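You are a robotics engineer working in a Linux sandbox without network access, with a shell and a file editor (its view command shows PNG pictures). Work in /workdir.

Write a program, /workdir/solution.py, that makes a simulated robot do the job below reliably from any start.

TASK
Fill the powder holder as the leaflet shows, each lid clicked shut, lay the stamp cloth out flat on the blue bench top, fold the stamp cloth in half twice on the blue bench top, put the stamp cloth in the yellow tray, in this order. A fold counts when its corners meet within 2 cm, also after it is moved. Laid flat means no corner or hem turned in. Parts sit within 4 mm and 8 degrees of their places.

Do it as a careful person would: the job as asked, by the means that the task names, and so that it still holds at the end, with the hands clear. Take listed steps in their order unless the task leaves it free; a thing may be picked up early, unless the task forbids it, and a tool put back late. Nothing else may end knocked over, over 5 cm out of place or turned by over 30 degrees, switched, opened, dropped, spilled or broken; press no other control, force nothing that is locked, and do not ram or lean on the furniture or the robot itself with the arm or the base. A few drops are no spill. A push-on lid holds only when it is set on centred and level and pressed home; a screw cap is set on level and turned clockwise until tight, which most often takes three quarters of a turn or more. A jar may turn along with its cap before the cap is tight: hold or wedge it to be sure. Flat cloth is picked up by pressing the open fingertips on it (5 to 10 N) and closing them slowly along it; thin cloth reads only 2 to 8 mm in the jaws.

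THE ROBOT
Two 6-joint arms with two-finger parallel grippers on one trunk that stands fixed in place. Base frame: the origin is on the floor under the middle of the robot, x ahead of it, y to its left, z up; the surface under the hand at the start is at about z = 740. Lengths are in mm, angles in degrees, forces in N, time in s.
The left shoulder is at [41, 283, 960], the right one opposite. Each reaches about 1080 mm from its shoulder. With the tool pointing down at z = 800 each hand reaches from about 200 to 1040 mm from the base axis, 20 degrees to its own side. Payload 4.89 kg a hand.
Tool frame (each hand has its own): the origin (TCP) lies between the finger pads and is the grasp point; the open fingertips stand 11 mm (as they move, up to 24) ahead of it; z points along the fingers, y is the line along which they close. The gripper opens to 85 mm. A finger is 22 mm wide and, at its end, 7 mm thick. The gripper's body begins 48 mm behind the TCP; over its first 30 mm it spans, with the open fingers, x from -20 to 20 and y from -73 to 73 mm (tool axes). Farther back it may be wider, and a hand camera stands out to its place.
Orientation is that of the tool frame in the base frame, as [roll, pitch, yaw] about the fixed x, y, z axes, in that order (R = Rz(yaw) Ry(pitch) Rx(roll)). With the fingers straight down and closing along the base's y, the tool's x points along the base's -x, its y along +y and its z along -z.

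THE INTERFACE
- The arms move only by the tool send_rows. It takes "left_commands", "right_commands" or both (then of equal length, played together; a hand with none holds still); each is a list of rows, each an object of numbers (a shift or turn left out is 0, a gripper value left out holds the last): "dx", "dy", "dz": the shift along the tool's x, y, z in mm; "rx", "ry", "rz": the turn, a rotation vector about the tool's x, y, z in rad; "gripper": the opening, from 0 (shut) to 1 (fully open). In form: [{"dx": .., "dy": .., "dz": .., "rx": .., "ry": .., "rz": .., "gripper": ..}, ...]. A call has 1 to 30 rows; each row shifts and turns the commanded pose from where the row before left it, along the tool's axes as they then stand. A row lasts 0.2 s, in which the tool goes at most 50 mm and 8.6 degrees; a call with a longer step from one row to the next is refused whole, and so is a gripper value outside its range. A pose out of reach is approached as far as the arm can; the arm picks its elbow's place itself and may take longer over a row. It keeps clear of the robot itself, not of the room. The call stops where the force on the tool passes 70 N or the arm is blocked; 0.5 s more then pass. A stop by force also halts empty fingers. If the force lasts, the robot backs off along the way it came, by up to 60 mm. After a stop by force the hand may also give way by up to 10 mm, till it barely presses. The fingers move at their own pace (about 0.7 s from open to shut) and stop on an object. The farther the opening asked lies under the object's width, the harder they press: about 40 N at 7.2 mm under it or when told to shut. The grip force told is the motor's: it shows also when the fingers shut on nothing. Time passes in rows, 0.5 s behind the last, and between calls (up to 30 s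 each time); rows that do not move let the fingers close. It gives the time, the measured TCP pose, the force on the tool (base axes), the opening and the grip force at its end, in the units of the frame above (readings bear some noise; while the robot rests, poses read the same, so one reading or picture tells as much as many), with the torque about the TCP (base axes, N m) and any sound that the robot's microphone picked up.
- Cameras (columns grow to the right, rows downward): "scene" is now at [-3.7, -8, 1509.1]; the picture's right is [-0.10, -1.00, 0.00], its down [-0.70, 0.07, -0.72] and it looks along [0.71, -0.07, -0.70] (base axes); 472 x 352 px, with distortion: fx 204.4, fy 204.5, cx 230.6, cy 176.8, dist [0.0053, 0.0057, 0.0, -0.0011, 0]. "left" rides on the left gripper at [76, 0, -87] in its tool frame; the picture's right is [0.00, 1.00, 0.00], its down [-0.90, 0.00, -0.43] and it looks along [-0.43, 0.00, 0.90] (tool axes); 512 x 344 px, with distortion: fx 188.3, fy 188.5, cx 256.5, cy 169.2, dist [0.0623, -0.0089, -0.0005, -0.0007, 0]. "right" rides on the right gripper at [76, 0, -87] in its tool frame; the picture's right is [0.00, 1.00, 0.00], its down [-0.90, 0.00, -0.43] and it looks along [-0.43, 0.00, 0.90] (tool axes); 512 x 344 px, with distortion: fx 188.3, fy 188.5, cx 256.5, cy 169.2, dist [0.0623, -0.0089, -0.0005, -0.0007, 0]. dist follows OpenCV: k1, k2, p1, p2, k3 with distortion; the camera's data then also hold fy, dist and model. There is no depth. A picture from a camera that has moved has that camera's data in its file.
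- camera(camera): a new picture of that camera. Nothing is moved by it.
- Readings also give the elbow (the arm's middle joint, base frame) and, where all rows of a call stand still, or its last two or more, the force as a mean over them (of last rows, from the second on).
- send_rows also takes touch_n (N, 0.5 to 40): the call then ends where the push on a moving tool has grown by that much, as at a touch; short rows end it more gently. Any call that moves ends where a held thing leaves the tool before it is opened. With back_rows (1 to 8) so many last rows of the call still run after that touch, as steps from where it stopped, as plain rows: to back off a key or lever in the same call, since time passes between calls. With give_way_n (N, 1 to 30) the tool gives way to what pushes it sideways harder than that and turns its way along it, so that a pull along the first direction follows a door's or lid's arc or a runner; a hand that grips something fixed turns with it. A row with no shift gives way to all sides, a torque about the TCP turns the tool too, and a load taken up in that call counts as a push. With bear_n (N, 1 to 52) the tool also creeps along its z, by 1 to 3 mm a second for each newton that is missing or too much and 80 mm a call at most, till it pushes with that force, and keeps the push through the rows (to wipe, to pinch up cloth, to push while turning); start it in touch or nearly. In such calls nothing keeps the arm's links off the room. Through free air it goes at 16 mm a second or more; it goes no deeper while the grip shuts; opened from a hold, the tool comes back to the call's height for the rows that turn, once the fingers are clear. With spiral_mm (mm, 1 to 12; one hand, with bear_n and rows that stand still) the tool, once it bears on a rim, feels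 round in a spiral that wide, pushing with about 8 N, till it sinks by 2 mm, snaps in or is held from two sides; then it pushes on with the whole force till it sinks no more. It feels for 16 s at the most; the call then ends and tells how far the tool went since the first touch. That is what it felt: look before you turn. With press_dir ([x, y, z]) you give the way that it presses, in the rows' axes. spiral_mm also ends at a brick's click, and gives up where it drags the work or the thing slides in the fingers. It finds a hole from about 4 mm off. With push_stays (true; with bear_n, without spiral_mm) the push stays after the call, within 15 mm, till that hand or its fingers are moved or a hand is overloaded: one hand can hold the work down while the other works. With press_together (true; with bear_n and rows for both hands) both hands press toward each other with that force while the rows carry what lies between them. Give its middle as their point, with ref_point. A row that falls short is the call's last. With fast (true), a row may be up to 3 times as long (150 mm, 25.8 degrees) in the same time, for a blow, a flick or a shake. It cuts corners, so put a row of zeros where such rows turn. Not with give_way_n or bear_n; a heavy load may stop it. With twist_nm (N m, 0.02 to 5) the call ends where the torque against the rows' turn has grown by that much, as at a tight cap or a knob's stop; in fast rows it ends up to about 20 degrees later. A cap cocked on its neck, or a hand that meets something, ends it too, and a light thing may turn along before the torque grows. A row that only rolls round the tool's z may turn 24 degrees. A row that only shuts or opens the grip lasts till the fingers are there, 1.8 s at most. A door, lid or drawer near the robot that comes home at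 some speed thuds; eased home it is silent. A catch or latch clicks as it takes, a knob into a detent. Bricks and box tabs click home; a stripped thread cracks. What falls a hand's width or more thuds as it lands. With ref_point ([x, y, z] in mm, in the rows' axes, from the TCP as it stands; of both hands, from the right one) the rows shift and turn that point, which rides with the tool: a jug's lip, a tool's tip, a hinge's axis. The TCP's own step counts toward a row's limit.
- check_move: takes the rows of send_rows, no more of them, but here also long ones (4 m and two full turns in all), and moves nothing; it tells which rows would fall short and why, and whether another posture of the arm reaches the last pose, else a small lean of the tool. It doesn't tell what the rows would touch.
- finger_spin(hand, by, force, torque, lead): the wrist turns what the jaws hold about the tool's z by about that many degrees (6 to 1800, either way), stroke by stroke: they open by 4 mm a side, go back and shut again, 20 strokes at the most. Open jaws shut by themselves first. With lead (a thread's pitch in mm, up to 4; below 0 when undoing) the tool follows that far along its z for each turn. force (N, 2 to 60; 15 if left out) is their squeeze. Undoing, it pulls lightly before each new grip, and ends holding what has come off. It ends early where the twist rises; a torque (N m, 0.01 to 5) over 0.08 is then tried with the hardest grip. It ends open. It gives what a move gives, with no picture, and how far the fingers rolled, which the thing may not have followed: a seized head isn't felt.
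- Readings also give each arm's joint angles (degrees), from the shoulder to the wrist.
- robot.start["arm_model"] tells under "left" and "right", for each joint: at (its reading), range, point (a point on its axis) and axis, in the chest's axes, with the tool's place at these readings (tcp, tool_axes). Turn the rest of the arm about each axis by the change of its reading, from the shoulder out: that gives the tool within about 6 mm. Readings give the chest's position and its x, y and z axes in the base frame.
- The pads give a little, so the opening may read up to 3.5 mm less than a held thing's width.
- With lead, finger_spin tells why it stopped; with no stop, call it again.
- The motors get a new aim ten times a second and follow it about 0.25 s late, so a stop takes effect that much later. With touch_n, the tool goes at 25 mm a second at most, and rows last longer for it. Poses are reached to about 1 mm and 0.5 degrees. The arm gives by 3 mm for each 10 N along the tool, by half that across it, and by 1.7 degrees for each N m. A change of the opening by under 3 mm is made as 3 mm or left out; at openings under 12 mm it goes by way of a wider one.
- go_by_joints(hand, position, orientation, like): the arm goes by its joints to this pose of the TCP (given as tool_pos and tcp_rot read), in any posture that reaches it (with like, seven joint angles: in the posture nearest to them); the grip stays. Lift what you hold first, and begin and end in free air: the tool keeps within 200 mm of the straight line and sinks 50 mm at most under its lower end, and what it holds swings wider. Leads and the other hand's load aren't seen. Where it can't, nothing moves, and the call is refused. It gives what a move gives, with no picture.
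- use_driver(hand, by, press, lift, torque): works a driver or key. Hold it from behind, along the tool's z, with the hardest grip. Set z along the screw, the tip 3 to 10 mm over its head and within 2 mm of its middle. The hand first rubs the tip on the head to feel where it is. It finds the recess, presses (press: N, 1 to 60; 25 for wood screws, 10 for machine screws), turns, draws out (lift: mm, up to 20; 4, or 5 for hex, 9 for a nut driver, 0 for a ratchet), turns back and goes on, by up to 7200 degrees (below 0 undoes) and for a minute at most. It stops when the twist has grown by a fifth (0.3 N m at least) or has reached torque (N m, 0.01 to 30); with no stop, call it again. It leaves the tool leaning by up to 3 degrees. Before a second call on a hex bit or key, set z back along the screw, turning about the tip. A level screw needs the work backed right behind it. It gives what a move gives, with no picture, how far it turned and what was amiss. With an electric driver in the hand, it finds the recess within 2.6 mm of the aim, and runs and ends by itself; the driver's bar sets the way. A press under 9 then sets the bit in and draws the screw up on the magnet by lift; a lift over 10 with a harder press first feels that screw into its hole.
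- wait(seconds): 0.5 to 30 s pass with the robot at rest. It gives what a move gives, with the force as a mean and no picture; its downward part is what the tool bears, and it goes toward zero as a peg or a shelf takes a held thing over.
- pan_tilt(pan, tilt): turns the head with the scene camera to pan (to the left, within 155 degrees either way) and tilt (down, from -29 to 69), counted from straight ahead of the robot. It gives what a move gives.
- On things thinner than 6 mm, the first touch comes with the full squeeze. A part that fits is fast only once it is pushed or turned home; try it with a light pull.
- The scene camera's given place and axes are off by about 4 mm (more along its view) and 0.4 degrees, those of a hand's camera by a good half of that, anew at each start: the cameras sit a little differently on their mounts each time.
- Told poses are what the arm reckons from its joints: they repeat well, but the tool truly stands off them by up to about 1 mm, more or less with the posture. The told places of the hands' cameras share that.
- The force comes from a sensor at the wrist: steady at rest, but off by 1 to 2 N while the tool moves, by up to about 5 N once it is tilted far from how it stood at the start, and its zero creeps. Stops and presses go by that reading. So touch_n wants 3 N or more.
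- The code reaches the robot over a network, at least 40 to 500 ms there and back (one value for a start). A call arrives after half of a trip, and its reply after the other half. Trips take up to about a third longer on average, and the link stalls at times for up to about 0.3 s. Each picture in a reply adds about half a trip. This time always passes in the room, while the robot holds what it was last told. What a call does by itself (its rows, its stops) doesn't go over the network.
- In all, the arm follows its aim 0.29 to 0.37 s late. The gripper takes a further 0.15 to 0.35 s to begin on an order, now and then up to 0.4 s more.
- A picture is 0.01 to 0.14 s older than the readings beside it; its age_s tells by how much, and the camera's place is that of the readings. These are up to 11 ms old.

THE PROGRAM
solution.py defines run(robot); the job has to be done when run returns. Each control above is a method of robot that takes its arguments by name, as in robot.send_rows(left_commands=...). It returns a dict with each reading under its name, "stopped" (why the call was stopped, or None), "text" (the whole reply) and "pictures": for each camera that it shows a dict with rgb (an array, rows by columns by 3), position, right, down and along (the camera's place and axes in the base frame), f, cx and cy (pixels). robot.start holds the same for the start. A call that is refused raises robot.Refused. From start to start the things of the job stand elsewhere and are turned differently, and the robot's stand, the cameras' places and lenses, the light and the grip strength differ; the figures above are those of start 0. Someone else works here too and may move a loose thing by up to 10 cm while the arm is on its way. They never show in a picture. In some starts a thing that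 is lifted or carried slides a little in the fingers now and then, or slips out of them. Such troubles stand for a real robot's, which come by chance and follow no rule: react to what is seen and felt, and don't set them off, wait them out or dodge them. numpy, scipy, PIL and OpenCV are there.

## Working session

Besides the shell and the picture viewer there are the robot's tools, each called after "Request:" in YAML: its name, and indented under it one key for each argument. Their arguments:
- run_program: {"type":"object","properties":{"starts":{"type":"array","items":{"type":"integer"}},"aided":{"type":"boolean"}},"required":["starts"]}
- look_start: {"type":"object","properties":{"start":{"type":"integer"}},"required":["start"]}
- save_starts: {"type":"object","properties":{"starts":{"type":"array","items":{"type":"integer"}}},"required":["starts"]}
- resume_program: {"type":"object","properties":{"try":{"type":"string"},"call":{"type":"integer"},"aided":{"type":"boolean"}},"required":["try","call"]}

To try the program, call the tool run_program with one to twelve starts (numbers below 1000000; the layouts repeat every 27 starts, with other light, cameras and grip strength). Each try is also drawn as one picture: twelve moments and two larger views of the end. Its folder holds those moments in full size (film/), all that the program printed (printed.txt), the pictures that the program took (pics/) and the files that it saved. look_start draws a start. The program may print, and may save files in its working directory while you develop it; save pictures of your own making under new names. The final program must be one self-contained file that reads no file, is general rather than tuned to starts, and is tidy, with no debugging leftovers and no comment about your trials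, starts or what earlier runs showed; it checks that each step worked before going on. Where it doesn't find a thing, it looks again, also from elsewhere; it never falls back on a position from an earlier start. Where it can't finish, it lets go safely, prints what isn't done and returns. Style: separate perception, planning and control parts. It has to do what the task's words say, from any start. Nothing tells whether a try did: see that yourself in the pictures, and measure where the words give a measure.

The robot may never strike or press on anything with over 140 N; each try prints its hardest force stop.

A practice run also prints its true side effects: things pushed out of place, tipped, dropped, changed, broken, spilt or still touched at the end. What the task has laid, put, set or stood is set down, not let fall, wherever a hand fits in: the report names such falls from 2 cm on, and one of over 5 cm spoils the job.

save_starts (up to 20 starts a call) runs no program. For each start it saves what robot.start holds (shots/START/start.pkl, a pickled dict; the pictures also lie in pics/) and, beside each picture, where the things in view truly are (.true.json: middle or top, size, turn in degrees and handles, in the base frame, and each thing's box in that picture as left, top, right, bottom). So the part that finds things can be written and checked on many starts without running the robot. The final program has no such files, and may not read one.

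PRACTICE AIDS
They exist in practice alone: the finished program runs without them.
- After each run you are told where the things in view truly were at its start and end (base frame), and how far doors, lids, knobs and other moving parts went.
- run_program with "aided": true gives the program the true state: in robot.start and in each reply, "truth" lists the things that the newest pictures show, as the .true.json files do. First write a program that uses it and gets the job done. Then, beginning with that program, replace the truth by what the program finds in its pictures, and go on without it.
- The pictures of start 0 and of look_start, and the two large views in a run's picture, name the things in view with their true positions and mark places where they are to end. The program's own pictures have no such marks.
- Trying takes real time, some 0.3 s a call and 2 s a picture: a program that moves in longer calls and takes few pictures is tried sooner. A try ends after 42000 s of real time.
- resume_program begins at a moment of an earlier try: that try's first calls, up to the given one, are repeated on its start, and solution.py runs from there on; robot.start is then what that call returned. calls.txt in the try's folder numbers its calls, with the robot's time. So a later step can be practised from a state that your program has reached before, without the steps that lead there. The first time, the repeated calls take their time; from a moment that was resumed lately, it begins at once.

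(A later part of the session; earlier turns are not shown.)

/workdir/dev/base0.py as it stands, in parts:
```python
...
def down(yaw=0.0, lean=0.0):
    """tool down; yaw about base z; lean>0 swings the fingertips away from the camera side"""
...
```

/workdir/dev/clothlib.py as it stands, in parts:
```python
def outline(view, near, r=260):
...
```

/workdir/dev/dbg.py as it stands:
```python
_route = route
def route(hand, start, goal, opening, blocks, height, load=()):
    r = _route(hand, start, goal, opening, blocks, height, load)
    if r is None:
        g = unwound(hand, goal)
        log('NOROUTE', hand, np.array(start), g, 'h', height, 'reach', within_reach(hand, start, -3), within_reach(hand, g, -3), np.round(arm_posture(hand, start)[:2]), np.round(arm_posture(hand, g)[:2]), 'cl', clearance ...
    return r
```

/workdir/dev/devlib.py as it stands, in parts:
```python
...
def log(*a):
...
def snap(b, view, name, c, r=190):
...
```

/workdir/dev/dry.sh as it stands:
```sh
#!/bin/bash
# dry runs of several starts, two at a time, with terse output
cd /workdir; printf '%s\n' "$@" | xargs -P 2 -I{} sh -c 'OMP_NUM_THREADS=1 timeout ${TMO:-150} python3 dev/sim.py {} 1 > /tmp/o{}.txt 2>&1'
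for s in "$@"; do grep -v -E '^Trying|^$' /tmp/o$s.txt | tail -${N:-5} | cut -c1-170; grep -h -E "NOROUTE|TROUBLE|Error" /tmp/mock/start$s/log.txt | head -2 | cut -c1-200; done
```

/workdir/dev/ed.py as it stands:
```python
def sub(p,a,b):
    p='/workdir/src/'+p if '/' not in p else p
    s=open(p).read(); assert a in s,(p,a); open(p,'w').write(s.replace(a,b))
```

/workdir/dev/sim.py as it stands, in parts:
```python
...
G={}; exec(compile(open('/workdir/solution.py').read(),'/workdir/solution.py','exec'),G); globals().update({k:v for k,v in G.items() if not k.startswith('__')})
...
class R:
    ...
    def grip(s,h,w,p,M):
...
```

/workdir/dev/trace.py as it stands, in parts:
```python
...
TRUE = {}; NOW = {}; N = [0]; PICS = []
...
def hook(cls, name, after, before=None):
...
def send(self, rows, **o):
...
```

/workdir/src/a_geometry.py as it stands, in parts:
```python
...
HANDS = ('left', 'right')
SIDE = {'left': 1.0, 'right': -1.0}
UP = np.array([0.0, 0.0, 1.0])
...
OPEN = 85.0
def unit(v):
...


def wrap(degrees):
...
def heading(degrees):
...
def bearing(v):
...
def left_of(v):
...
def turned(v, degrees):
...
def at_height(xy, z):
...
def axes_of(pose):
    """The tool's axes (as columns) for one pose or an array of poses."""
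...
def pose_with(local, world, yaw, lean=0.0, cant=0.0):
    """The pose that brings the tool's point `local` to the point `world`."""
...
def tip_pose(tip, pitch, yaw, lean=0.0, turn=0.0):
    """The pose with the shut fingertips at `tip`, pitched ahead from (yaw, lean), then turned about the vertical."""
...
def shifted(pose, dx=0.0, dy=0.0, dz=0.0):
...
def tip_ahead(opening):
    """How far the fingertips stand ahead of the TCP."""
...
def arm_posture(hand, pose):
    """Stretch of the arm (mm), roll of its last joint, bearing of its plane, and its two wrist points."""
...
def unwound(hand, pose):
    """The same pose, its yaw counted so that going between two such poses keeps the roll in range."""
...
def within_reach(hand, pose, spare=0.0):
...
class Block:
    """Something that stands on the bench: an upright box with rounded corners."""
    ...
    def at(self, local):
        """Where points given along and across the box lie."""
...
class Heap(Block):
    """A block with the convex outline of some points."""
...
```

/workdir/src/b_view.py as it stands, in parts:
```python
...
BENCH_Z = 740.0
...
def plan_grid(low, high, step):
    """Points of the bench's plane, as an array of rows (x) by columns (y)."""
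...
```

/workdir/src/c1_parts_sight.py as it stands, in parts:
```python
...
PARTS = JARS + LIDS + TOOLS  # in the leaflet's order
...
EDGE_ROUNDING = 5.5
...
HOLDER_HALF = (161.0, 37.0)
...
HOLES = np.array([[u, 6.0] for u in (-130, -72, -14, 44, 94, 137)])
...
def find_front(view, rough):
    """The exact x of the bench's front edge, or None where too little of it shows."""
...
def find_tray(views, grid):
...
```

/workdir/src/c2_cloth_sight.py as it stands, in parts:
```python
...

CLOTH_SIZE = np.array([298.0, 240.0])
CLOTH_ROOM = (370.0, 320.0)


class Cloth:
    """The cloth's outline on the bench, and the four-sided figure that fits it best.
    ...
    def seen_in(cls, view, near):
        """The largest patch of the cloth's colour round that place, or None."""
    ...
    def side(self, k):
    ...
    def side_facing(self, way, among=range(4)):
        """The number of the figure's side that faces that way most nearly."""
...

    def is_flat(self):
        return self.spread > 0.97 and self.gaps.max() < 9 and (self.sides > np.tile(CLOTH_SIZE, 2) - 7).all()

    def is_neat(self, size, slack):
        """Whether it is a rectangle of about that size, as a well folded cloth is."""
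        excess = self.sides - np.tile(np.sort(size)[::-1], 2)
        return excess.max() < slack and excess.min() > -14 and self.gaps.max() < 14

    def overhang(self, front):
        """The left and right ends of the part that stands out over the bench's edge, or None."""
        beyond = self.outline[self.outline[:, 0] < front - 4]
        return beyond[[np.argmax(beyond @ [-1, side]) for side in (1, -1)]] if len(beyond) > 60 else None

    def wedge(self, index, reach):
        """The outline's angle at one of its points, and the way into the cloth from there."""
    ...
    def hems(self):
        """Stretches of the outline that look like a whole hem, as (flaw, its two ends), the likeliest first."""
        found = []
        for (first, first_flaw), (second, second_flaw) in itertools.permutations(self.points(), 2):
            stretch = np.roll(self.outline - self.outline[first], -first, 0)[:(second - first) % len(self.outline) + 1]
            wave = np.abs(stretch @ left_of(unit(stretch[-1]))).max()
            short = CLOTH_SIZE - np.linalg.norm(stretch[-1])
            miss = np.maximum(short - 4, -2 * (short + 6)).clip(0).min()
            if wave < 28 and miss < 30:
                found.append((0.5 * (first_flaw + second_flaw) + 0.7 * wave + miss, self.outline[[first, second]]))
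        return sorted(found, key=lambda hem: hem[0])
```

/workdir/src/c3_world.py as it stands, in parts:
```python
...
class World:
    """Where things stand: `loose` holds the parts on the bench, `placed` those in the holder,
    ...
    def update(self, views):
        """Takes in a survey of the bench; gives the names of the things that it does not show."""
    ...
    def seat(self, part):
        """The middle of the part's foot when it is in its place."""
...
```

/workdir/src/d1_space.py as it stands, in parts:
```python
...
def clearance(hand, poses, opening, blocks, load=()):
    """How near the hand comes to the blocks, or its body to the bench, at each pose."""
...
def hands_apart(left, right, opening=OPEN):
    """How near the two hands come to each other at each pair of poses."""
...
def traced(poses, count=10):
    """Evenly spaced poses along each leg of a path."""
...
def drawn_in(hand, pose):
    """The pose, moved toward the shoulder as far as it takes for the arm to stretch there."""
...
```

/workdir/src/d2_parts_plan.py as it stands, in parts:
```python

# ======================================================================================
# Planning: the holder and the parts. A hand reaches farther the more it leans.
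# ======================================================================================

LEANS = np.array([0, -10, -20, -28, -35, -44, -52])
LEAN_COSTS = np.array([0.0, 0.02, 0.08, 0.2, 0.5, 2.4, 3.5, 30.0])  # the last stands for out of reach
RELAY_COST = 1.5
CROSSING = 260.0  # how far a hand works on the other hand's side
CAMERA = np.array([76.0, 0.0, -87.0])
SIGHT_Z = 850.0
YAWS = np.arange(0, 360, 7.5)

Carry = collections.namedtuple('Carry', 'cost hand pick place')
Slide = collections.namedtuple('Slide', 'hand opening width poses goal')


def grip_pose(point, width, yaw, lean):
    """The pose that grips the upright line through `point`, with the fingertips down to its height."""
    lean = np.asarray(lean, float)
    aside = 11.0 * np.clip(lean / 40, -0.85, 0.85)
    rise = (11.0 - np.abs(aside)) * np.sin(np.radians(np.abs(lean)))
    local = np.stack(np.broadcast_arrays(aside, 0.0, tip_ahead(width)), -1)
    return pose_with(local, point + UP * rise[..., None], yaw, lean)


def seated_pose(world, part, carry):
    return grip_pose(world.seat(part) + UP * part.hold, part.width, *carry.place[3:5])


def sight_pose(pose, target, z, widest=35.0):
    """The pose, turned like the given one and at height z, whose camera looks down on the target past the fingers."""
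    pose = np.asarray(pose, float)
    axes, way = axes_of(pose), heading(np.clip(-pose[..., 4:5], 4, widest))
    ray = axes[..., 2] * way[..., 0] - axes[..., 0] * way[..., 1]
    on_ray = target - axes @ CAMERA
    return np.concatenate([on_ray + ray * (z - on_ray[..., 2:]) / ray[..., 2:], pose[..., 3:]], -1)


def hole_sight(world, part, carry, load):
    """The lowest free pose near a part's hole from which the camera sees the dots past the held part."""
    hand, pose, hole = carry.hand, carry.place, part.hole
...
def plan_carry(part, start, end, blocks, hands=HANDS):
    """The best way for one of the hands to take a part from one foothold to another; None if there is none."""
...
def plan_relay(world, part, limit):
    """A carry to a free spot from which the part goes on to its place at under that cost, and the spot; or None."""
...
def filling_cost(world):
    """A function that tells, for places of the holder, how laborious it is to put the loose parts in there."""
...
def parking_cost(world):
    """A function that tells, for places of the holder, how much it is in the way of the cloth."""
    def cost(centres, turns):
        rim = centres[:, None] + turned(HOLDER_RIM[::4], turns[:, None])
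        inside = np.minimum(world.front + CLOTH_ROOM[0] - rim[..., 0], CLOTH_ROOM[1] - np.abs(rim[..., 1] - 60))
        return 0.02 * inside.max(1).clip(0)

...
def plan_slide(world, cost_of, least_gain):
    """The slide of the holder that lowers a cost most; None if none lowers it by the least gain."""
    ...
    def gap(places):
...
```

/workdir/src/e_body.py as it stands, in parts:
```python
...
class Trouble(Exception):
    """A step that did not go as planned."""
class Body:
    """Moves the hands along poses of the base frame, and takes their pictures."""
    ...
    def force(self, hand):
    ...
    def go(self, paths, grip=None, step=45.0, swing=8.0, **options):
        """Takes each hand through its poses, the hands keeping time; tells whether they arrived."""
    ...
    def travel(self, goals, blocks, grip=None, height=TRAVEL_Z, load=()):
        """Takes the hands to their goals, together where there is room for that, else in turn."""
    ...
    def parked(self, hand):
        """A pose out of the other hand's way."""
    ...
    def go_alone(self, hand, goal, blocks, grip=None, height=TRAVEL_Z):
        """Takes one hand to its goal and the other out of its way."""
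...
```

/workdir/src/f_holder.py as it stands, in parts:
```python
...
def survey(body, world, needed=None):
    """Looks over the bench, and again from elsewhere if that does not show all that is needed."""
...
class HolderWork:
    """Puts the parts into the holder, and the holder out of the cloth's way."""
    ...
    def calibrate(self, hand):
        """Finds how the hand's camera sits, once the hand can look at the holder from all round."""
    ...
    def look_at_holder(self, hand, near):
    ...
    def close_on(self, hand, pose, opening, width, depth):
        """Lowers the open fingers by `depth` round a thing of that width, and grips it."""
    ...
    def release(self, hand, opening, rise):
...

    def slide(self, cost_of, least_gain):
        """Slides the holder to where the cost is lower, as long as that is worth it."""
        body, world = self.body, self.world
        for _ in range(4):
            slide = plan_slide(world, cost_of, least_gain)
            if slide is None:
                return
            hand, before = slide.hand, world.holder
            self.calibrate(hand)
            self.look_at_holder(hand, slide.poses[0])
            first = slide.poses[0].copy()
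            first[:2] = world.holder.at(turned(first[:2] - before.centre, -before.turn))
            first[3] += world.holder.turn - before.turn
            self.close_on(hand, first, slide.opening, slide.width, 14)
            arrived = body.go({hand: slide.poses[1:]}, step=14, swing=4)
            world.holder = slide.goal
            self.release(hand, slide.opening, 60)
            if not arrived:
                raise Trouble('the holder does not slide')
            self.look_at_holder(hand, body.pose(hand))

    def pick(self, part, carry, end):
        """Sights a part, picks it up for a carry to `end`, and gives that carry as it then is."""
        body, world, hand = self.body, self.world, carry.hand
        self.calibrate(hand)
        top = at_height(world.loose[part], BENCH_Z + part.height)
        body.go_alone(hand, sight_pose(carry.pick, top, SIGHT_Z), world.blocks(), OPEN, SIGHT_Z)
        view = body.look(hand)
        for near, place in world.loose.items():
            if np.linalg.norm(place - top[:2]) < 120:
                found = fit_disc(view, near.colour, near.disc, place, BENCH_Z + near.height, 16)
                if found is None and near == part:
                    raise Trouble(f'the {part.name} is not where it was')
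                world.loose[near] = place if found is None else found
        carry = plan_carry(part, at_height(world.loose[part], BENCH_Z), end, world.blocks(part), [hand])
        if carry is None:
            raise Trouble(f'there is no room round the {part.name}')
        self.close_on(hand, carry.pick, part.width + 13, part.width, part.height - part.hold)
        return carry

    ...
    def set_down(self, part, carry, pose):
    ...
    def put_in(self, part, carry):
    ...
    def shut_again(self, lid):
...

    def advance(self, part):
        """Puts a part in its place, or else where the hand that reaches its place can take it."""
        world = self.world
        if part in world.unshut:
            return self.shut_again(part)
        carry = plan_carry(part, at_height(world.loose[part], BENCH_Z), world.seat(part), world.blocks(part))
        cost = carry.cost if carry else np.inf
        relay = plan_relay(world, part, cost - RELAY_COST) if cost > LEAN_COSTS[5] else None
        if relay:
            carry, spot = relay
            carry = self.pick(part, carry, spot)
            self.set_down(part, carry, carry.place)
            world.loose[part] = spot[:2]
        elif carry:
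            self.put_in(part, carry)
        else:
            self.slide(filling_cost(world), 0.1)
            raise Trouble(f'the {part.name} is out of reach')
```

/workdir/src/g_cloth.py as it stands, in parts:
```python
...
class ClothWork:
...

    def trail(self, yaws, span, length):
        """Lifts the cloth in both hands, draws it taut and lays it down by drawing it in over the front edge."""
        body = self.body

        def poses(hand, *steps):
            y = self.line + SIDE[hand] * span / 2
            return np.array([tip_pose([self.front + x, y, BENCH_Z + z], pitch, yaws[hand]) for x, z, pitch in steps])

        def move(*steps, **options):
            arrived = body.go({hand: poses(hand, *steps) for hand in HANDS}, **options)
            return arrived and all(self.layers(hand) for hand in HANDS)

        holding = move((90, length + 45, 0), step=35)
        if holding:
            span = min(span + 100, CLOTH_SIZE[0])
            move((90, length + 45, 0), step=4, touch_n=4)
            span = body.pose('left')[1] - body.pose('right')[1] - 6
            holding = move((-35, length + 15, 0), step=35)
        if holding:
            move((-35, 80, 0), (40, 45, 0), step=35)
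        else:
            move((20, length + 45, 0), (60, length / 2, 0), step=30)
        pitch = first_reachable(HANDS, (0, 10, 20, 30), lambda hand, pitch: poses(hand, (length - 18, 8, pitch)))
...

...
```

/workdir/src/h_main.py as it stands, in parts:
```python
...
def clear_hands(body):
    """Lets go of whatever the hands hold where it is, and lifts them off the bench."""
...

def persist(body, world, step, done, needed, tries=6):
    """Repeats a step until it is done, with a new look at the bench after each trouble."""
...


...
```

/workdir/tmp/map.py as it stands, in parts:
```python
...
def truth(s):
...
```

```bash
cd /workdir; cp src/g_cloth.py dev/g_cloth_015.py.txt; python3 - <<'EOF'
exec(open('/workdir/dev/ed.py').read())
# ---------- perception
sub('c2_cloth_sight.py','''CLOTH_SIZE = np.array([298.0, 240.0])
CLOTH_ROOM = (370.0, 320.0)
''','''CLOTH_SIZE = np.array([298.0, 240.0])
''')
s=open('src/c2_cloth_sight.py').read(); a=s.index('    def is_flat'); b=s.index('    def overhang')
s=s[:a]+'''    def is_flat(self):
        return self.spread > 0.97 and self.gaps.max() < 9 and (self.sides > np.tile(CLOTH_SIZE, 2) - 7).all()

    def is_folded(self, times, slack):
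        """Whether it is as small a rectangle as a cloth that is neatly halved once or twice."""
        for shares in ((0.5, 1), (1, 0.5)) if times == 1 else ((0.5, 0.5),):
            excess = self.sides - np.tile(np.sort(CLOTH_SIZE * shares)[::-1], 2)
            if excess.max() < slack and excess.min() > -14 and self.gaps.max() < 14:
                return True
        return False

'''+s[b:]
s=s.replace('''as (flaw, its two ends), the likeliest first."""''','''as (flaw, first index, last index)."""''')
s=s.replace("miss, self.outline[[first, second]]))\n        return sorted(found, key=lambda hem: hem[0])","miss, first, second))\n        return found")
open('src/c2_cloth_sight.py','w').write(s)
sub('d2_parts_plan.py',"CLOTH_ROOM[1] - np.abs(rim[..., 1] - 60))","CLOTH_ROOM[1] - np.abs(rim[..., 1] - CLOTH_LINE))")
sub('d2_parts_plan.py',"YAWS = np.arange(0, 360, 7.5)\n","YAWS = np.arange(0, 360, 7.5)\nCLOTH_LINE = 10.0  # the y at which the cloth is best worked\nCLOTH_ROOM = (350.0, 250.0)  # how far that work extends behind the front edge, and to either side\n")
open('src/d3_cloth_plan.py','w').write('''

# ======================================================================================
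# Planning: the cloth.
# ======================================================================================

# `points` and `closings` (the bearings along which the fingers close) are the left hand's, then the right hand's.
Pinch = collections.namedtuple('Pinch', 'cost points closings swerves length')


def plan_line(world, blocks):
    """The y at which there is most room to lay the cloth out."""
    lines = CLOTH_LINE + np.arange(-90, 130, 10)
    area = plan_grid((world.front, -165), (world.front + CLOTH_SIZE[0] + 20, 166), 15.0).reshape(-1, 2)
    room = [min(block.gap(area + [0, line]).min() for block in blocks) for line in lines]
    return lines[np.argmax(np.minimum(room, 15) - 0.15 * np.abs(lines - CLOTH_LINE))]


def length_from(ends):
    """How far the cloth extends from the hem between these ends."""
    return CLOTH_SIZE[int(np.linalg.norm(ends[1] - ends[0]) > CLOTH_SIZE.mean())]


def hem_pinches(cloth, first, last, opening):
    """Pinches at a hem's ends. They close across it, as closing along it would have to stretch it."""
    ends = cloth.outline[[first, last]]
    angles = np.clip([cloth.wedge(index, 55)[0] for index in (first, last)], 60, 92)
    sides = bearing(ends[1] - ends[0]) + np.array([angles[0], 180 - angles[1]])
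    points = ends + heading(sides) * (opening / 2 + 10) + heading(sides + [-90, 90]) * 13
    return [Pinch(cost, points[::way], sides[::way], (0, 15, -15), length_from(ends)) for cost, way in ((0, -1), (40, 1))]


def heap_pinches(cloth, opening):
    """Pinches at pairs of a crumpled cloth's points that may be the ends of a hem."""
    pinches = []
    for (first, first_flaw), (second, second_flaw) in itertools.permutations(cloth.points(), 2):
        ends = cloth.outline[[first, second]]
        across = (cloth.outline - ends[0]) @ left_of(unit(ends[1] - ends[0]))
        inward = np.array([cloth.wedge(index, 32)[1] for index in (first, second)])
        if 120 < np.linalg.norm(ends[1] - ends[0]) < 310:
            cost = 0.6 * (first_flaw + second_flaw + min(across.max(), -across.min()))
            pinches.append(Pinch(cost, ends + inward * (opening / 2 + 2), bearing(inward) + 90,
                                 (0, 20, -20, 40, -40, 65, -65, 90), CLOTH_SIZE[1] + 10))
    return sorted(pinches, key=lambda pinch: pinch.cost)[:16]


def pinch_poses(hand, point, closings, turn, opening, blocks):
    """Poses with the fingertips on the bench at that point, from which the hand can turn that far, with costs."""
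    number, flip, lean = (a.ravel() for a in np.meshgrid(range(len(closings)), (-90, 90), (0, 10, -10, 20, -20, 30, -30)))
    lowest = np.stack([11.0 * np.sign(lean), 0 * lean, np.full(lean.shape, tip_ahead(opening))], -1)
    poses = unwound(hand, pose_with(lowest, at_height(point, BENCH_Z), closings[number] + flip, lean))
    stretch, roll = arm_posture(hand, shifted(poses, dz=75))[:2]
    good = within_reach(hand, poses, 3) & within_reach(hand, shifted(poses, dz=75), 3)
    good &= (clearance(hand, poses, opening + 6, blocks) > 2) & (np.abs(poses[:, 3] + turn + 15 * SIDE[hand]) < 150)
    costs = np.abs(lean) + 0.4 * np.abs(closings[number] - closings[0]) + 0.04 * np.abs(roll) + 0.2 * (stretch - 780).clip(0)
    order = [k for k in np.argsort(costs) if good[k]][:12]
    return poses[order], costs[order]


def plan_lift(pinches, opening, front, blocks):
    """The best of the pinches that both hands can make at once, and their poses; or None."""
    plans = []
    for pinch in pinches:
        turn = wrap(90 - bearing(pinch.points[0] - pinch.points[1]))
        (left, left_costs), (right, right_costs) = (
            pinch_poses(hand, point, closing + np.array(pinch.swerves), turn, opening, blocks)
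            for hand, point, closing in zip(HANDS, pinch.points, pinch.closings))
        if len(left) and len(right) and abs(turn) < 120 and pinch.points[:, 0].min() > front + 6:
            apart = np.minimum(*(hands_apart(left[:, None] * upright, right[None] * upright, opening)
                                 for upright in (1, [1, 1, 1, 1, 0, 0])))
            costs = left_costs[:, None] + right_costs + 0.3 * np.maximum(60 - apart, 0) + 1e4 * (apart < 22)
            i, j = np.unravel_index(costs.argmin(), costs.shape)
            plans.append((pinch.cost + 0.3 * costs[i, j] + 0.25 * abs(turn), pinch, {'left': left[i], 'right': right[j]}))
    best = min(plans, key=lambda plan: plan[0], default=[np.inf])
    return best[1:] if best[0] < 1e3 else None


def swing(starts, ends, count=8):
    """Paths on which both hands turn about the point between them, drawn back as far as their reach demands."""
    shares = np.linspace(0, 1, count + 1)[1:, None]
    paths = {hand: starts[hand] + (unwound(hand, ends[hand]) - starts[hand]) * shares for hand in HANDS}
    middle = (paths['left'] + paths['right'])[:, :2] / 2
    first, last = ((poses['left'] - poses['right'])[:2] / 2 for poses in (starts, ends))
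    half = turned(first, wrap(bearing(last) - bearing(first)) * shares[:, 0])
    half *= 1 + (np.linalg.norm(last) / np.linalg.norm(first) - 1) * shares
    backs = np.arange(0, 120, 5)[:, None, None] * np.eye(6)[0]
    paths = {hand: np.hstack([middle + SIDE[hand] * half, paths[hand][:, 2:]]) - backs for hand in HANDS}
    least = np.all([within_reach(hand, paths[hand]) for hand in HANDS], 0).argmax(0)
    return {hand: paths[hand][least, np.arange(count)] for hand in HANDS}


def plan_shove(press, end, turn, opening, blocks):
    """A hand and its two poses for sliding the cloth by a point that it presses on; None if there are none."""
    plans = []
    for hand, offset, lean in itertools.product(HANDS, (0, 45, -45, 90, -90), (0, 15, -15, 30, -30)):
        yaws = offset - 15 * SIDE[hand] + np.array([-turn, turn]) / 2
        poses = pose_with([11.0 * np.sign(lean), 0, tip_ahead(opening)], at_height([press, end], BENCH_Z), yaws, lean)
        path = traced([shifted(poses[0], dz=75), *poses, shifted(poses[1], dz=80)])
        if within_reach(hand, path, 3).all() and clearance(hand, path, opening, blocks).min() > 4:
            plans.append((arm_posture(hand, path)[0].max() + abs(offset) + 10 * abs(lean), hand, poses))
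    return min(plans, key=lambda plan: plan[0])[1:] if plans else None


def first_reachable(hands, options, poses_of, spare=8.0):
    """The first option whose poses, given by poses_of(hand, option), these hands can all reach."""
    return next((option for option in options if all(within_reach(hand, poses_of(hand, option), spare).all()
                                                     for hand in hands)), options[-1])


def arc(start, end, height, angles):
    """Points of half an ellipse that rises from start and comes down at end."""
    angles = np.radians(angles)[:, None]
    return start + (end - start) * (1 - np.cos(angles)) / 2 + UP * height * np.sin(angles)
''')
open('src/g_cloth.py','w').write('''

# ======================================================================================
# Control: the cloth. It is slid about under pressing fingertips, and taken by its faces
# where it stands out over the bench's front edge; only an untidy cloth is pinched.
# ======================================================================================

SHEET_OVERHANG = 20.0  # a single layer would droop if it stood out farther
PACK_OVERHANG = 27.0
EDGE_GAP = 4.0
LAYER = 1.15
FACE_YAW = {hand: -90.0 * SIDE[hand] for hand in HANDS}


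class ClothWork:
    """Lays the cloth flat, folds it twice and puts it in the tray."""

    def __init__(self, body, world):
        self.body, self.world = body, world
        self.line = plan_line(world, self.blocks())
        self.near = world.heap.centre
        self.folds = None  # None until the cloth has lain flat
        self.lays = 0
        self.stowed = False
        self.chance = np.random.default_rng(0)

    def blocks(self):
        return [block for block in self.world.blocks() if block is not self.world.heap]

    def view_from_above(self, place):
        hand = 'left' if place[1] > -70 else 'right'
        pose = np.array([max(place[0] - 10, self.world.front + 85), place[1], 1040, 0, 0, 0])
        self.body.go_alone(hand, drawn_in(hand, pose), self.blocks(), OPEN)
        return self.body.look(hand)

    def look(self):
        """Looks down on the cloth, following it until it shows whole."""
        world = self.world
        for _ in range(4):
            view = self.view_from_above(self.near)
            cloth = Cloth.seen_in(view, self.near)
            if cloth is None:
                survey(self.body, world, ['cloth'])
                self.near = world.heap.centre if world.heap else self.near
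                continue
            edge = find_front(view, world.front - EDGE_ROUNDING)
            world.front = world.front if edge is None else edge + EDGE_ROUNDING
            moved, self.near = np.linalg.norm(cloth.centre - self.near), cloth.centre
            if cloth.whole or moved < 25:
                return cloth
        raise Trouble('the cloth is not to be seen')

    def layers(self, hand):
        return round(self.body.width(hand) / LAYER)

    def touch_down(self, poses, opening):
        """Brings the fingertips to just over the bench, from where they bear down."""
        goals = {hand: self.body.parked(hand) for hand in HANDS} | {h: shifted(pose, dz=75) for h, pose in poses.items()}
        self.body.travel(goals, self.blocks(), opening, 835)
        self.body.go({h: [shifted(pose, dz=z) for z in (45, 22, 11, 6)] for h, pose in poses.items()}, step=32)

    def rise(self, hands):
        self.body.go({hand: [shifted(self.body.pose(hand), dz=z) for z in (12, 24, 40, 80)] for hand in hands})

    def shove(self, cloth, point, goal, turn=0.0):
        """Slides and turns the whole cloth under one hand so that `point` comes to `goal`."""
        inside = np.array([self.world.front + 48, -np.inf])
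        end = np.maximum(goal + turned(np.maximum(cloth.centre, inside) - point, turn), inside)
        opening = 70 if cloth.spread > 0.4 else 50
        plan = plan_shove(point + turned(end - goal, -turn), end, turn, opening, self.blocks())
        if plan is None:
            raise Trouble('the cloth is out of reach')
        hand, poses = plan
        self.touch_down({hand: poses[0]}, opening)
        self.body.grip([hand], before=3, bear_n=5)
        self.body.go({hand: self.body.pose(hand) + poses[1] - poses[0]}, step=10, swing=7, bear_n=5)
        self.rise([hand])
        self.near = goal + turned(cloth.centre - point, turn)

    def tow(self, cloth, point, goal, turn, span):
        """Draws a single layer along under both hands, by the ends of the hem whose middle is `point`."""
        body = self.body
        places = np.array([[46, span / 2 - 28], [46, 28 - span / 2]])
        starts, ends = ({hand: np.array([*place, BENCH_Z + tip_ahead(0), yaw, 0, 0]) for hand, place in zip(HANDS, pair)}
                        for pair, yaw in ((point + turned(places, -turn), -turn), (goal + places, 0)))
        self.touch_down(starts, 0)
        body.grip(HANDS, before=3, bear_n=4)
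        starts = {hand: body.pose(hand) for hand in HANDS}
        ends = {hand: shifted(pose, dz=starts[hand][2] - pose[2]) for hand, pose in ends.items()}
        body.go(swing(starts, ends, 4), step=8, swing=5, bear_n=4)
        self.rise(HANDS)
        self.near = goal + turned(cloth.centre - point, turn)

    def offer(self, cloth, ends):
        """Slides the side between these ends squarely over the front edge; gives the cloth and the ends there."""
        sheet = not self.folds
        overhang = SHEET_OVERHANG if sheet else PACK_OVERHANG
        y = np.clip(ends[:, 1].mean(), self.line - 50, self.line + 50) if sheet else self.line
        for _ in range(3):
            move = cloth, ends.mean(0), np.array([self.world.front - overhang, y]), wrap(-90 - bearing(ends[1] - ends[0]))
            if sheet:
                self.tow(*move, np.linalg.norm(ends[1] - ends[0]))
            else:
                self.shove(*move)
            cloth = self.look()
            if self.folds is None:
                ends = cloth.overhang(self.world.front)
            else:
                ends = cloth.side(cloth.side_facing([-1, 0]))
            if ends is None or np.linalg.norm(ends[1] - ends[0]) < (190 if sheet else 100):
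                break
            y = np.clip(ends[:, 1].mean(), self.line - 50, self.line + 50)
            if np.abs(ends[:, 0] + overhang - self.world.front).max() < 5.5:
                return cloth, ends
        raise Trouble('the cloth does not slide to the edge')

    def take(self, places, splay=0.0):
        """Grips the overhanging cloth by its faces at these y; gives the fingertips' points and their pitch."""
        body = self.body
        tips = {hand: np.array([self.world.front - EDGE_GAP, y, BENCH_Z + 2]) for hand, y in places.items()}

        def way_in(hand, pitch):
            steps = ((70, 130, 20), (60, 60, pitch - 15), (48, 8, pitch), (24, 0, pitch), (6, 0, pitch), (0, 0, pitch))
            return np.array([tip_pose(tips[hand] + [-x, 0, z], p, FACE_YAW[hand], splay) for x, z, p in steps])

        pitch = first_reachable(tips, (65, 58, 50), way_in)
        body.travel({hand: way_in(hand, pitch)[0] if hand in tips else body.parked(hand) for hand in HANDS}, self.blocks(), 50)
        body.go({hand: way_in(hand, pitch)[1:] for hand in tips}, step=40, swing=12)
        body.grip(tips, 0)
        if not all(0 < self.layers(hand) < 12 for hand in tips):
            body.grip(tips, 40)
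            body.go({hand: [shifted(body.pose(hand), dx=-45, dz=z) for z in (0, 125)] for hand in tips})
            raise Trouble('the fingers missed the cloth')
        return tips, pitch

    def let_go(self, hands):
        """Opens a little and draws the fingers off the hem, which then falls flat."""
        self.body.grip(hands, 16)
        poses = {hand: self.body.pose(hand) for hand in hands}
        self.body.go({hand: [shifted(pose, *(-axes_of(pose)[:, 2] * back)) for back in (12, 24, 36, 90)]
                      for hand, pose in poses.items()})

    def trail(self, yaws, span, length, margin):
        """Lifts the cloth, which is held `margin` from a hem, and lays it down by drawing it in over the front edge."""
        body, front, far = self.body, self.world.front, length + 8 - margin

        def poses(hand, steps, pitch):
            y = self.line + SIDE[hand] * span / 2
            return np.array([tip_pose([front + x, y, BENCH_Z + z], pitch, yaws[hand]) for x, z in steps])

        def move(*steps, **options):
            pitch = first_reachable(HANDS, (0, 10, 20, 30, 40), lambda hand, pitch: poses(hand, steps, pitch))
            arrived = body.go({hand: poses(hand, steps, pitch) for hand in HANDS}, **options)
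            return arrived and all(self.layers(hand) for hand in HANDS)

        top = max(length, 270) + 35
        body.go(swing({hand: body.pose(hand) for hand in HANDS}, {h: poses(h, [(45, 150)], 0)[0] for h in HANDS}), step=30)
        holding = move((45, top), step=35)
        if holding:
            span = min(span + 100, CLOTH_SIZE[0])
            move((45, top), step=4, touch_n=4)
            span = body.pose('left')[1] - body.pose('right')[1] - 6
            holding = move((-35, top - 15), (-35, 80), step=35)
        for _ in range(2):
            if move(*([(40, 45)] if holding else [(45, top), (90, top / 2)]), step=35):
                break
        for _ in range(2):
            if move((far - 22, 25), (far, 8), step=24):
                break
        self.near = np.array([front + 8 + length / 2, self.line])
        self.lays += 1

    def lay_by_pinch(self, pinches, opening):
        """Pinches the cloth at two points and lays it out from them; tells whether any were within reach."""
        body = self.body
        plan = plan_lift(pinches, opening, self.world.front, self.blocks())
        if plan is None:
            return False
        pinch, poses = plan
        self.touch_down(poses, opening)
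        closing = [{'dx': 0.1 * (-1) ** k, 'gripper': width / OPEN}
                   for k, width in enumerate(np.arange(opening - 5, 13, -5))]
        body.send(dict.fromkeys(HANDS, [{'dz': 0.0}] * 4 + closing + [{'gripper': 0.0}, {'dz': 0.0}]), bear_n=7)
        holding = all(self.layers(hand) for hand in HANDS)
        if holding:
            across = pinch.points[0] - pinch.points[1]
            body.go({hand: [shifted(body.pose(hand), dz=z) for z in (15, 35, 60)] for hand in HANDS})
            self.trail({hand: poses[hand][3] + wrap(90 - bearing(across)) for hand in HANDS},
                       np.clip(np.linalg.norm(across) - 10, 150, 260), pinch.length, 36)
        body.grip(HANDS, opening, before=3, bear_n=5)
        if holding:
            body.go({hand: shifted(body.pose(hand), 14, 20 * SIDE[hand]) for hand in HANDS}, step=6, bear_n=5)
        self.rise(HANDS)
        return True

    def lay_by_hem(self, cloth, ends):
        """Takes a hem that faces the robot by its faces, and lays the cloth out from it."""
        length = length_from(ends)
        cloth, ends = self.offer(cloth, ends)
        tips, pitch = self.take({hand: end[1] - 17 * SIDE[hand] for hand, end in zip(HANDS, ends)})
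        self.body.go({hand: [tip_pose(tips[hand] + [x, 0, z], share * pitch, FACE_YAW[hand])
                             for x, z, share in ((0, 25, 0.9), (20, 100, 0.4))] for hand in HANDS}, step=30)
        self.trail(FACE_YAW, tips['left'][1] - tips['right'][1], length, SHEET_OVERHANG - EDGE_GAP + 6)
        self.let_go(HANDS)

    def spread_out(self, cloth):
        """Does the most promising thing toward a flat cloth."""
        front = self.world.front
        opening = self.chance.choice([38, 44, 52]) if self.lays > 2 else 44
        hems = []
        for flaw, first, last in cloth.hems():
            facing = abs(wrap(bearing(cloth.outline[last] - cloth.outline[first]) - 90))
            if flaw < 26:
                hems.append((flaw + 15 * (facing < 45) - 8 * (facing > 150) + self.chance.uniform(0, 3 * self.lays),
                             facing, first, last))
        if cloth.overhang(front) is not None and not (hems and min(hems)[1] > 130 and cloth.spread > 0.9):
            self.shove(cloth, cloth.centre, cloth.centre + [35, 0])
        elif hems:
            _, facing, first, last = min(hems)
            ends = cloth.outline[[first, last]]
            if facing > 130 and ends[:, 0].mean() < front + 130:
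                self.lay_by_hem(cloth, ends)
            elif not self.lay_by_pinch(hem_pinches(cloth, first, last, opening), opening):
                self.bring_near(cloth, ends.mean(0))
        elif not self.lay_by_pinch(heap_pinches(cloth, opening), opening):
            self.bring_near(cloth, cloth.centre)

    def bring_near(self, cloth, point):
        """Slides a point of the cloth to where both hands reach it, or turns the cloth if it is there already."""
        shift = np.array([self.world.front + 25 - cloth.outline[:, 0].min(), np.clip(self.line - point[1], -170, 170)])
        self.shove(cloth, cloth.centre, cloth.centre + shift, 0 if np.linalg.norm(shift) > 30 else 50)

    def fold(self, cloth, side):
        """Carries that side of the cloth over to the opposite one."""
        cloth, near = self.offer(cloth, cloth.side(side))
        far = cloth.side(cloth.side_facing([1, 0]))[::-1]
        splay = np.clip((185 - (near[0, 1] - near[1, 1])) / 5, 0, 14)
        tips, pitch = self.take({hand: end[1] - 18 * SIDE[hand] for hand, end in zip(HANDS, near)}, splay)
        goals = {hand: at_height(end + (tips[hand][:2] - start) * [-1, 1] - [SHORT, 0], BENCH_Z + 10)
                 for hand, start, end in zip(HANDS, near, far)}

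        def path(hand, last_pitch):
            angles = np.arange(15, 181, 15)
            points = arc(tips[hand], goals[hand], 0.42 * (goals[hand] - tips[hand])[0], angles)
            pitches = np.interp(angles, [0, 90, 180], [pitch, last_pitch, last_pitch])
            return np.array([tip_pose(p, a, FACE_YAW[hand], splay) for p, a in zip(points, pitches)])

        last_pitch = first_reachable(HANDS, (0, 10, 20, 30), path)
        self.body.go({hand: path(hand, last_pitch) for hand in HANDS}, step=18)
        self.let_go(HANDS)
        self.near = far.mean(0) - [(far - near)[:, 0].mean() / 4, 0]

    def sight_tray(self):
        tray = find_tray([self.view_from_above(self.world.tray.centre)], self.world.grid)
        if tray is None or tray.half.min() < 92:
            raise Trouble('the tray is not where it was')
        self.world.tray = tray

    def stow(self, cloth, side):
        """Takes the folded cloth by a side at which its hems lie, and lays it in the tray."""
        body, hand = self.body, 'right'
        self.sight_tray()
        cloth, ends = self.offer(cloth, cloth.side(side))
        tips, pitch = self.take({hand: ends[:, 1].mean()})
        tip, tray = tips[hand], self.world.tray
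        length = cloth.side(cloth.side_facing([1, 0]))[:, 0].mean() - tip[0]
        angles = np.array([15, 30, 50, 70, 90])
        points = arc(tip, tip + [1.8 * length, 0, 0], 0.95 * length, angles)
        lifted = [tip_pose(point, pitch * (1 - angle / 90), FACE_YAW[hand]) for point, angle in zip(points, angles)]
        body.go({hand: lifted + [shifted(lifted[-1], dz=50)]}, step=18)
        turn = (tray.turn + 45) % 90 - 45
        ahead = at_height(heading(turn), 0)
        end = at_height(tray.centre - turned(cloth.centre - tip[:2], turn), BENCH_Z + 15)
        angles = np.array([90, 80, 65, 50, 35, 20, 10, 0])
        points = [end + ahead * length + UP * (length + 35), *arc(end, end + 2 * ahead * length, length - 8, angles)]

        def path(hand, first_pitch):
            pitches = np.interp([90, *angles], [0, 90], [20, first_pitch])
            return np.array([tip_pose(point, pitch, FACE_YAW[hand], turn=turn) for point, pitch in zip(points, pitches)])

        poses = path(hand, first_reachable([hand], (0, 10, 20, 30), path))
        if body.go({hand: poses[0]}, step=22):
            body.go({hand: poses[1:]}, step=14)
        self.let_go([hand])
        self.near = tray.centre

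    def advance(self):
        """Looks how far the cloth has come, and takes the next step."""
        cloth = self.look()
        if cloth.is_flat() and (self.folds == 0 or cloth.outline[:, 0].min() > self.world.front - 4):
            self.folds = 0
            self.fold(cloth, cloth.side_facing([-1, 0]))
        elif self.folds in (0, 1) and cloth.is_folded(1, SLACK):
            self.folds = 1
            self.fold(cloth, cloth.side_facing([-1, 0.05], (1, 3)))
        elif self.folds in (1, 2) and cloth.is_folded(2, SLACK):
            self.folds = 2
            self.stowed = self.world.tray.gap(cloth.outline).max() < 0
            if not self.stowed:
                self.stow(cloth, cloth.side_facing([-0.3, -1]))
        elif cloth.is_flat():
            self.shove(cloth, cloth.centre, cloth.centre + [self.world.front + 8 - cloth.outline[:, 0].min(), 0])
        else:
            self.folds = None
            self.spread_out(cloth)
''')
EOF
```

```text
(no output)
```

```bash
cd /workdir; python3 - <<'EOF'
exec(open('/workdir/dev/ed.py').read())
g='g_cloth.py'
sub(g,"FACE_YAW = {","SHORT = 2.0  # a hem that is let go falls this much farther than it stood out of the fingers\nSLACK = 10.0\nFACE_YAW = {")
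sub(g,"        self.lays = 0\n","        self.hems_face = 0.0  # the way in which the hems of the first fold face\n        self.lays = 0\n")
sub(g,"""        self.rise([hand])
        self.near = goal + turned(cloth.centre - point, turn)
""","""        self.rise([hand])
        self.near = goal + turned(cloth.centre - point, turn)
        self.hems_face += turn
""")
sub(g,'''    def trail(self, yaws, span, length, margin):
        """Lifts the cloth, which is held `margin` from a hem, and lays it down by drawing it in over the front edge."""
        body, front, far = self.body, self.world.front, length + 8 - margin
''','''    def trail(self, yaws, span, length):
        """Lifts the cloth till it hangs by that length, and lays it down by drawing it in over the front edge."""
        body, front, far = self.body, self.world.front, length + 8
''')
sub(g,"top = max(length, 270) + 35","top = max(length, 250) + 50")
sub(g,"np.array([front + 8 + length / 2, self.line])","np.array([front + 25 + length / 2, self.line])")
sub(g,"pinch.length, 36)","pinch.length)")
sub(g,"tips['right'][1], length, SHEET_OVERHANG - EDGE_GAP + 6)","tips['right'][1], length - SHEET_OVERHANG - 1)")
sub(g,"""            body.go({hand: shifted(body.pose(hand), 14, 20 * SIDE[hand]) for hand in HANDS}, step=6, bear_n=5)
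""","""            body.go({hand: wiped(hand, body.pose(hand), opening) for hand in HANDS}, step=6, bear_n=5)
""")
sub(g,"            self.folds = 0\n","            self.folds, self.hems_face = 0, 0.0\n")
sub(g,"side_facing([-1, 0.05], (1, 3))","side_facing([-1, 0.5], (1, 3))")
sub(g,"cloth.side_facing([-0.3, -1])","cloth.side_facing(heading(self.hems_face))")
d='d3_cloth_plan.py'
sub(d,"(0, 15, -15), length_from(ends)) for cost, way in ((0, -1), (40, 1))]","(0, 15, -15), length_from(ends) - opening - 8)\n            for cost, way in ((0, -1), (40, 1))]")
sub(d,"CLOTH_SIZE[1] + 10))","CLOTH_SIZE[1] - 20))")
sub(d,"# `points` and `closings` (the bearings along which the fingers close) are the left hand's, then the right hand's.","# `points` and `closings` (the bearings along which the fingers close) are the left hand's, then the right hand's;\n# `length` is how far the cloth will hang down from them.")
sub(d,"def plan_shove(",'''def wiped(hand, pose, opening):
    """Where fingers that have opened on the cloth go to draw out the pleat that they leave."""
    way = unit(axes_of(pose)[:2, 1])
    return shifted(pose, *(way * np.sign(way @ [1, SIDE[hand]]) * opening / 2 + [2, 6 * SIDE[hand]]))


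def plan_shove(''')
s=open('src/h_main.py').read(); a=s.index('def persist')
open('src/h_main.py','w').write(s[:a]+'''def persist(body, world, step, needed, steps):
    """Repeats a step until it tells that its work is done, with a new look at the bench after each trouble."""
    for _ in range(steps):
        try:
            if step():
                return
        except Trouble as trouble:
            print(f'Looking again, as {trouble}.')
            clear_hands(body)
            missing = survey(body, world, needed)
            if missing:
                raise Trouble(f'the {missing[0]} is not to be found') from trouble
    raise Trouble('it did not succeed in several attempts')


def run(robot):
    body, world = Body(robot), World()
    survey(body, world)
    holder = HolderWork(body, world)
    persist(body, world, lambda: holder.slide(filling_cost(world), 0.7), ['holder'], 8)
    for part in PARTS:
        persist(body, world, lambda: holder.advance(part), ['holder', part.name], 8)
    persist(body, world, lambda: holder.slide(parking_cost(world), 0.2), ['holder'], 8)
    persist(body, world, ClothWork(body, world).advance, ['cloth'], 30)
''')
sub(g,"        self.stowed = False\n","")
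sub(g,'''            self.stowed = self.world.tray.gap(cloth.outline).max() < 0
            if not self.stowed:
                self.stow(cloth, cloth.side_facing(heading(self.hems_face)))
''','''            if self.world.tray.gap(cloth.outline).max() < 0:
                return True
            self.stow(cloth, cloth.side_facing(heading(self.hems_face)))
''')
sub(g,'''            self.spread_out(cloth)
''','''            self.spread_out(cloth)
        return False
''')
sub(g,'"""Looks how far the cloth has come, and takes the next step."""','"""Looks how far the cloth has come and takes the next step; tells whether it lies folded in the tray."""')
s=open('src/f_holder.py').read(); a=s.index('    def slide(self'); b=s.index('    def pick(')
s=s[:a]+'''    def slide(self, cost_of, least_gain):
        """Slides the holder to where the cost is lower; tells whether it stays because that is not worth it."""
        body, world = self.body, self.world
        slide = plan_slide(world, cost_of, least_gain)
        if slide is None:
            return True
        hand, before = slide.hand, world.holder
        self.calibrate(hand)
        self.look_at_holder(hand, slide.poses[0])
        first = slide.poses[0].copy()
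        first[:2] = world.holder.at(turned(first[:2] - before.centre, -before.turn))
        first[3] += world.holder.turn - before.turn
        self.close_on(hand, first, slide.opening, slide.width, 14)
        arrived = body.go({hand: slide.poses[1:]}, step=14, swing=4)
        world.holder = slide.goal
        self.release(hand, slide.opening, 60)
        if not arrived:
            raise Trouble('the holder does not slide')
        self.look_at_holder(hand, body.pose(hand))
        return False

'''+s[b:]
a=s.index('    def advance(')
s=s[:a]+'''    def advance(self, part):
        """Puts a part in its place, or else nearer to it; tells whether it is in place for good."""
        world = self.world
        if part in world.unshut:
            self.shut_again(part)
            return True
        carry = plan_carry(part, at_height(world.loose[part], BENCH_Z), world.seat(part), world.blocks(part))
        cost = carry.cost if carry else np.inf
        relay = plan_relay(world, part, cost - RELAY_COST) if cost > LEAN_COSTS[5] else None
        if relay:
            carry, spot = relay
            carry = self.pick(part, carry, spot)
            self.set_down(part, carry, carry.place)
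            world.loose[part] = spot[:2]
        elif carry:
            self.put_in(part, carry)
        elif self.slide(filling_cost(world), 0.1):
            raise Trouble(f'the {part.name} is out of reach')
        return part in world.placed
'''
open('src/f_holder.py','w').write(s)
EOF
cat > dev/trace2.py <<'EOF'
# ---- cloth tracing
def seen_(self, c):
    b = self.body; name = f'{N[0]:02d}'; N[0] += 1
    snap(b, b.view, name, c.centre); t = truth(b).get('stamp cloth'); s = ''
    if t:
        q = np.array(t['own_corners']); d = lambda i, j: int(np.linalg.norm(q[i] - q[j]))
        s = f"{(q - [TRUE['blue bench top']['top'][0] - 269, 0, 740]).astype(int).tolist()} open {t['lies_open']} top {t['top_z'] - 740:.0f} d {[d(0,1), d(1,2), d(2,3), d(3,0), d(0,2), d(1,3)]} e {self.world.front - TRUE['blue bench top']['top'][0] + 269:.1f}"
    log(f"L{name} p{len(PICS)} t{b.state['clock']:.0f} {c.spread:.3f} {c.sides.round().astype(int).tolist()} g{c.gaps.max():.0f} | {s}".replace(', ', ','))
hook(ClothWork, 'look', seen_)
hook(ClothWork, '__init__', lambda s, r, *a: log('CLOTH line', s.line, 'mounts', list(s.body.mount)))
W_ = lambda s: [s.body.width(h) for h in HANDS]
hook(ClothWork, 'take', lambda s, r, *a: log('  take', r[1], [s.body.width(h) for h in r[0]], [round(s.body.force(h)[2]) for h in r[0]]))
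hook(ClothWork, 'shove', lambda s, r, c, p, g, t=0: log('  shove', np.round(np.array(g) - p), round(t)))
hook(ClothWork, 'tow', lambda s, r, c, p, g, t, sp: log('  tow', np.round(np.array(g) - p), round(t)))
hook(ClothWork, 'trail', lambda s, r, y, sp, l: log('  trail', round(sp), '->', round(s.body.pose('left')[1] - s.body.pose('right')[1]), round(l), NOW.get('w'), W_(s)), lambda s, *a: NOW.update(w=W_(s)))
_plan_lift = plan_lift
def plan_lift(*a):
    r = _plan_lift(*a); log('  pinch', r and ('hem' if len(r[0].swerves) == 3 else 'heap', r[0].points.round().tolist(), [r[1][h][3:5].round().tolist() for h in HANDS])); return r
for n_ in ('fold', 'stow', 'lay_by_hem', 'bring_near'): hook(ClothWork, n_, lambda *a: 0, lambda *a, n_=n_: log(n_.upper()))
_adv = ClothWork.advance
def adv(self):
    NOW.setdefault('t0', self.body.state['clock'])
    if self.body.state['clock'] - NOW['t0'] > LIMIT: raise RuntimeError('time limit')
    r = _adv(self)
    if r: log('DONE')
    return r
ClothWork.advance = adv
LIMIT = 380
EOF
cat > dev/simcloth.py <<'EOF'
def rect(x0,x1,y,w): return np.float32([[x0,y+w/2],[x0,y-w/2],[x1,y-w/2],[x1,y+w/2]])
def patch(name,f):
    o=getattr(G['ClothWork'],name)
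    def g(s,*a,**k): v=o(s,*a,**k); f(s,*a,**k); return v
    setattr(G['ClothWork'],name,g)
def moved(s,c,p,g,t=0,sp=0): r.Q=np.float32(g+turned(r.Q-p,t))
patch('shove',moved); patch('tow',moved)
def trailed(s,y,sp,l):
    r.Q=np.float32([[F+30,s.line+150],[F+12,s.line-130],[F+252,s.line-140],[F+255,s.line+60],[F+200,s.line+100]]) if s.lays==1 else rect(F+8,F+(290 if s.lays==2 else 306),s.line,241)
patch('trail',trailed)
def folded(s,c,k):
    lo,hi=r.Q.min(0),r.Q.max(0); r.Q=rect((lo[0]+hi[0])/2,hi[0],(lo[1]+hi[1])/2,hi[1]-lo[1]); r.layers*=2
patch('fold',folded)
patch('stow',lambda s,c,k:setattr(r,'Q',np.float32(r.Q-r.Q.mean(0)+r.Y.centre)))
_grip=R.grip
def grip(s,h,w,p,M):
    if w<1 and s.s[h+'_width']>20 and len(r.P)==sum(f[2]>742 for f in r.P.values()) and s.H.gap(p+M[:,2]*21)>0 and Heap(s.Q,0).gap(p+M[:,2]*21)<30 and p[2]<790: s.s[h+'_width']=1.2*s.layers; return
    _grip(s,h,w,p,M)
R.grip=grip
if os.environ.get('SKIP'):  # begin with the holder filled and parked
    def run_(robot):
        body,world=G['Body'](robot),G['World']()
        r.H=Block((F+390,-120),758,HOLDER_HALF,-90); r.P={p:at_height(r.H.at(HOLES[p.hole]),p.seat) for p in PARTS}; world.placed=list(G['PARTS'])
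        G['survey'](body,world); G['persist'](body,world,G['ClothWork'](body,world).advance,['cloth'],30)
    G['_run']=run_
EOF
bash dev/build.sh dev/trace.py dev/trace2.py dev/dbg.py; SKIP=1 N=14 timeout 300 dev/dry.sh 0 6;  cut -c1-150 /tmp/mock/start6/log.txt | tail -42
```

```text
0 calls 0 pics 0 clock 0 cpu 0 placed 10
AttributeError: 'NoneType' object has no attribute 'at'
6 calls 0 pics 0 clock 0 cpu 0 placed 10
AttributeError: 'NoneType' object has no attribute 'at'
Traceback (most recent call last):
  File "/workdir/solution.py", line 1801, in run
    try: _run(robot)
         ~~~~^^^^^^^
  File "<string>", line 24, in run_
  File "/workdir/solution.py", line 1140, in survey
    body.travel({hand: [x, y * SIDE[hand], z, yaw, lean, 0] for hand in HANDS}, world.blocks(), OPEN)
                                                                                ~~~~~~~~~~~~^^
  File "/workdir/solution.py", line 610, in blocks
    return self.surroundings(without) + self.contents(without) + [self.holder] * bool(self.holder)
                                        ~~~~~~~~~~~~~^^^^^^^^^
  File "/workdir/solution.py", line 606, in contents
    return [Block(self.seat(part), part.seat + part.height + 1, radius=max(part.width / 2, part.disc + 1))
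                  ~~~~~~~~~^^^^^^
  File "/workdir/solution.py", line 596, in seat
    return at_height(self.holder.at(HOLES[part.hole]), part.seat)
                     ^^^^^^^^^^^^^^
AttributeError: 'NoneType' object has no attribute 'at'

END real 0.0
```

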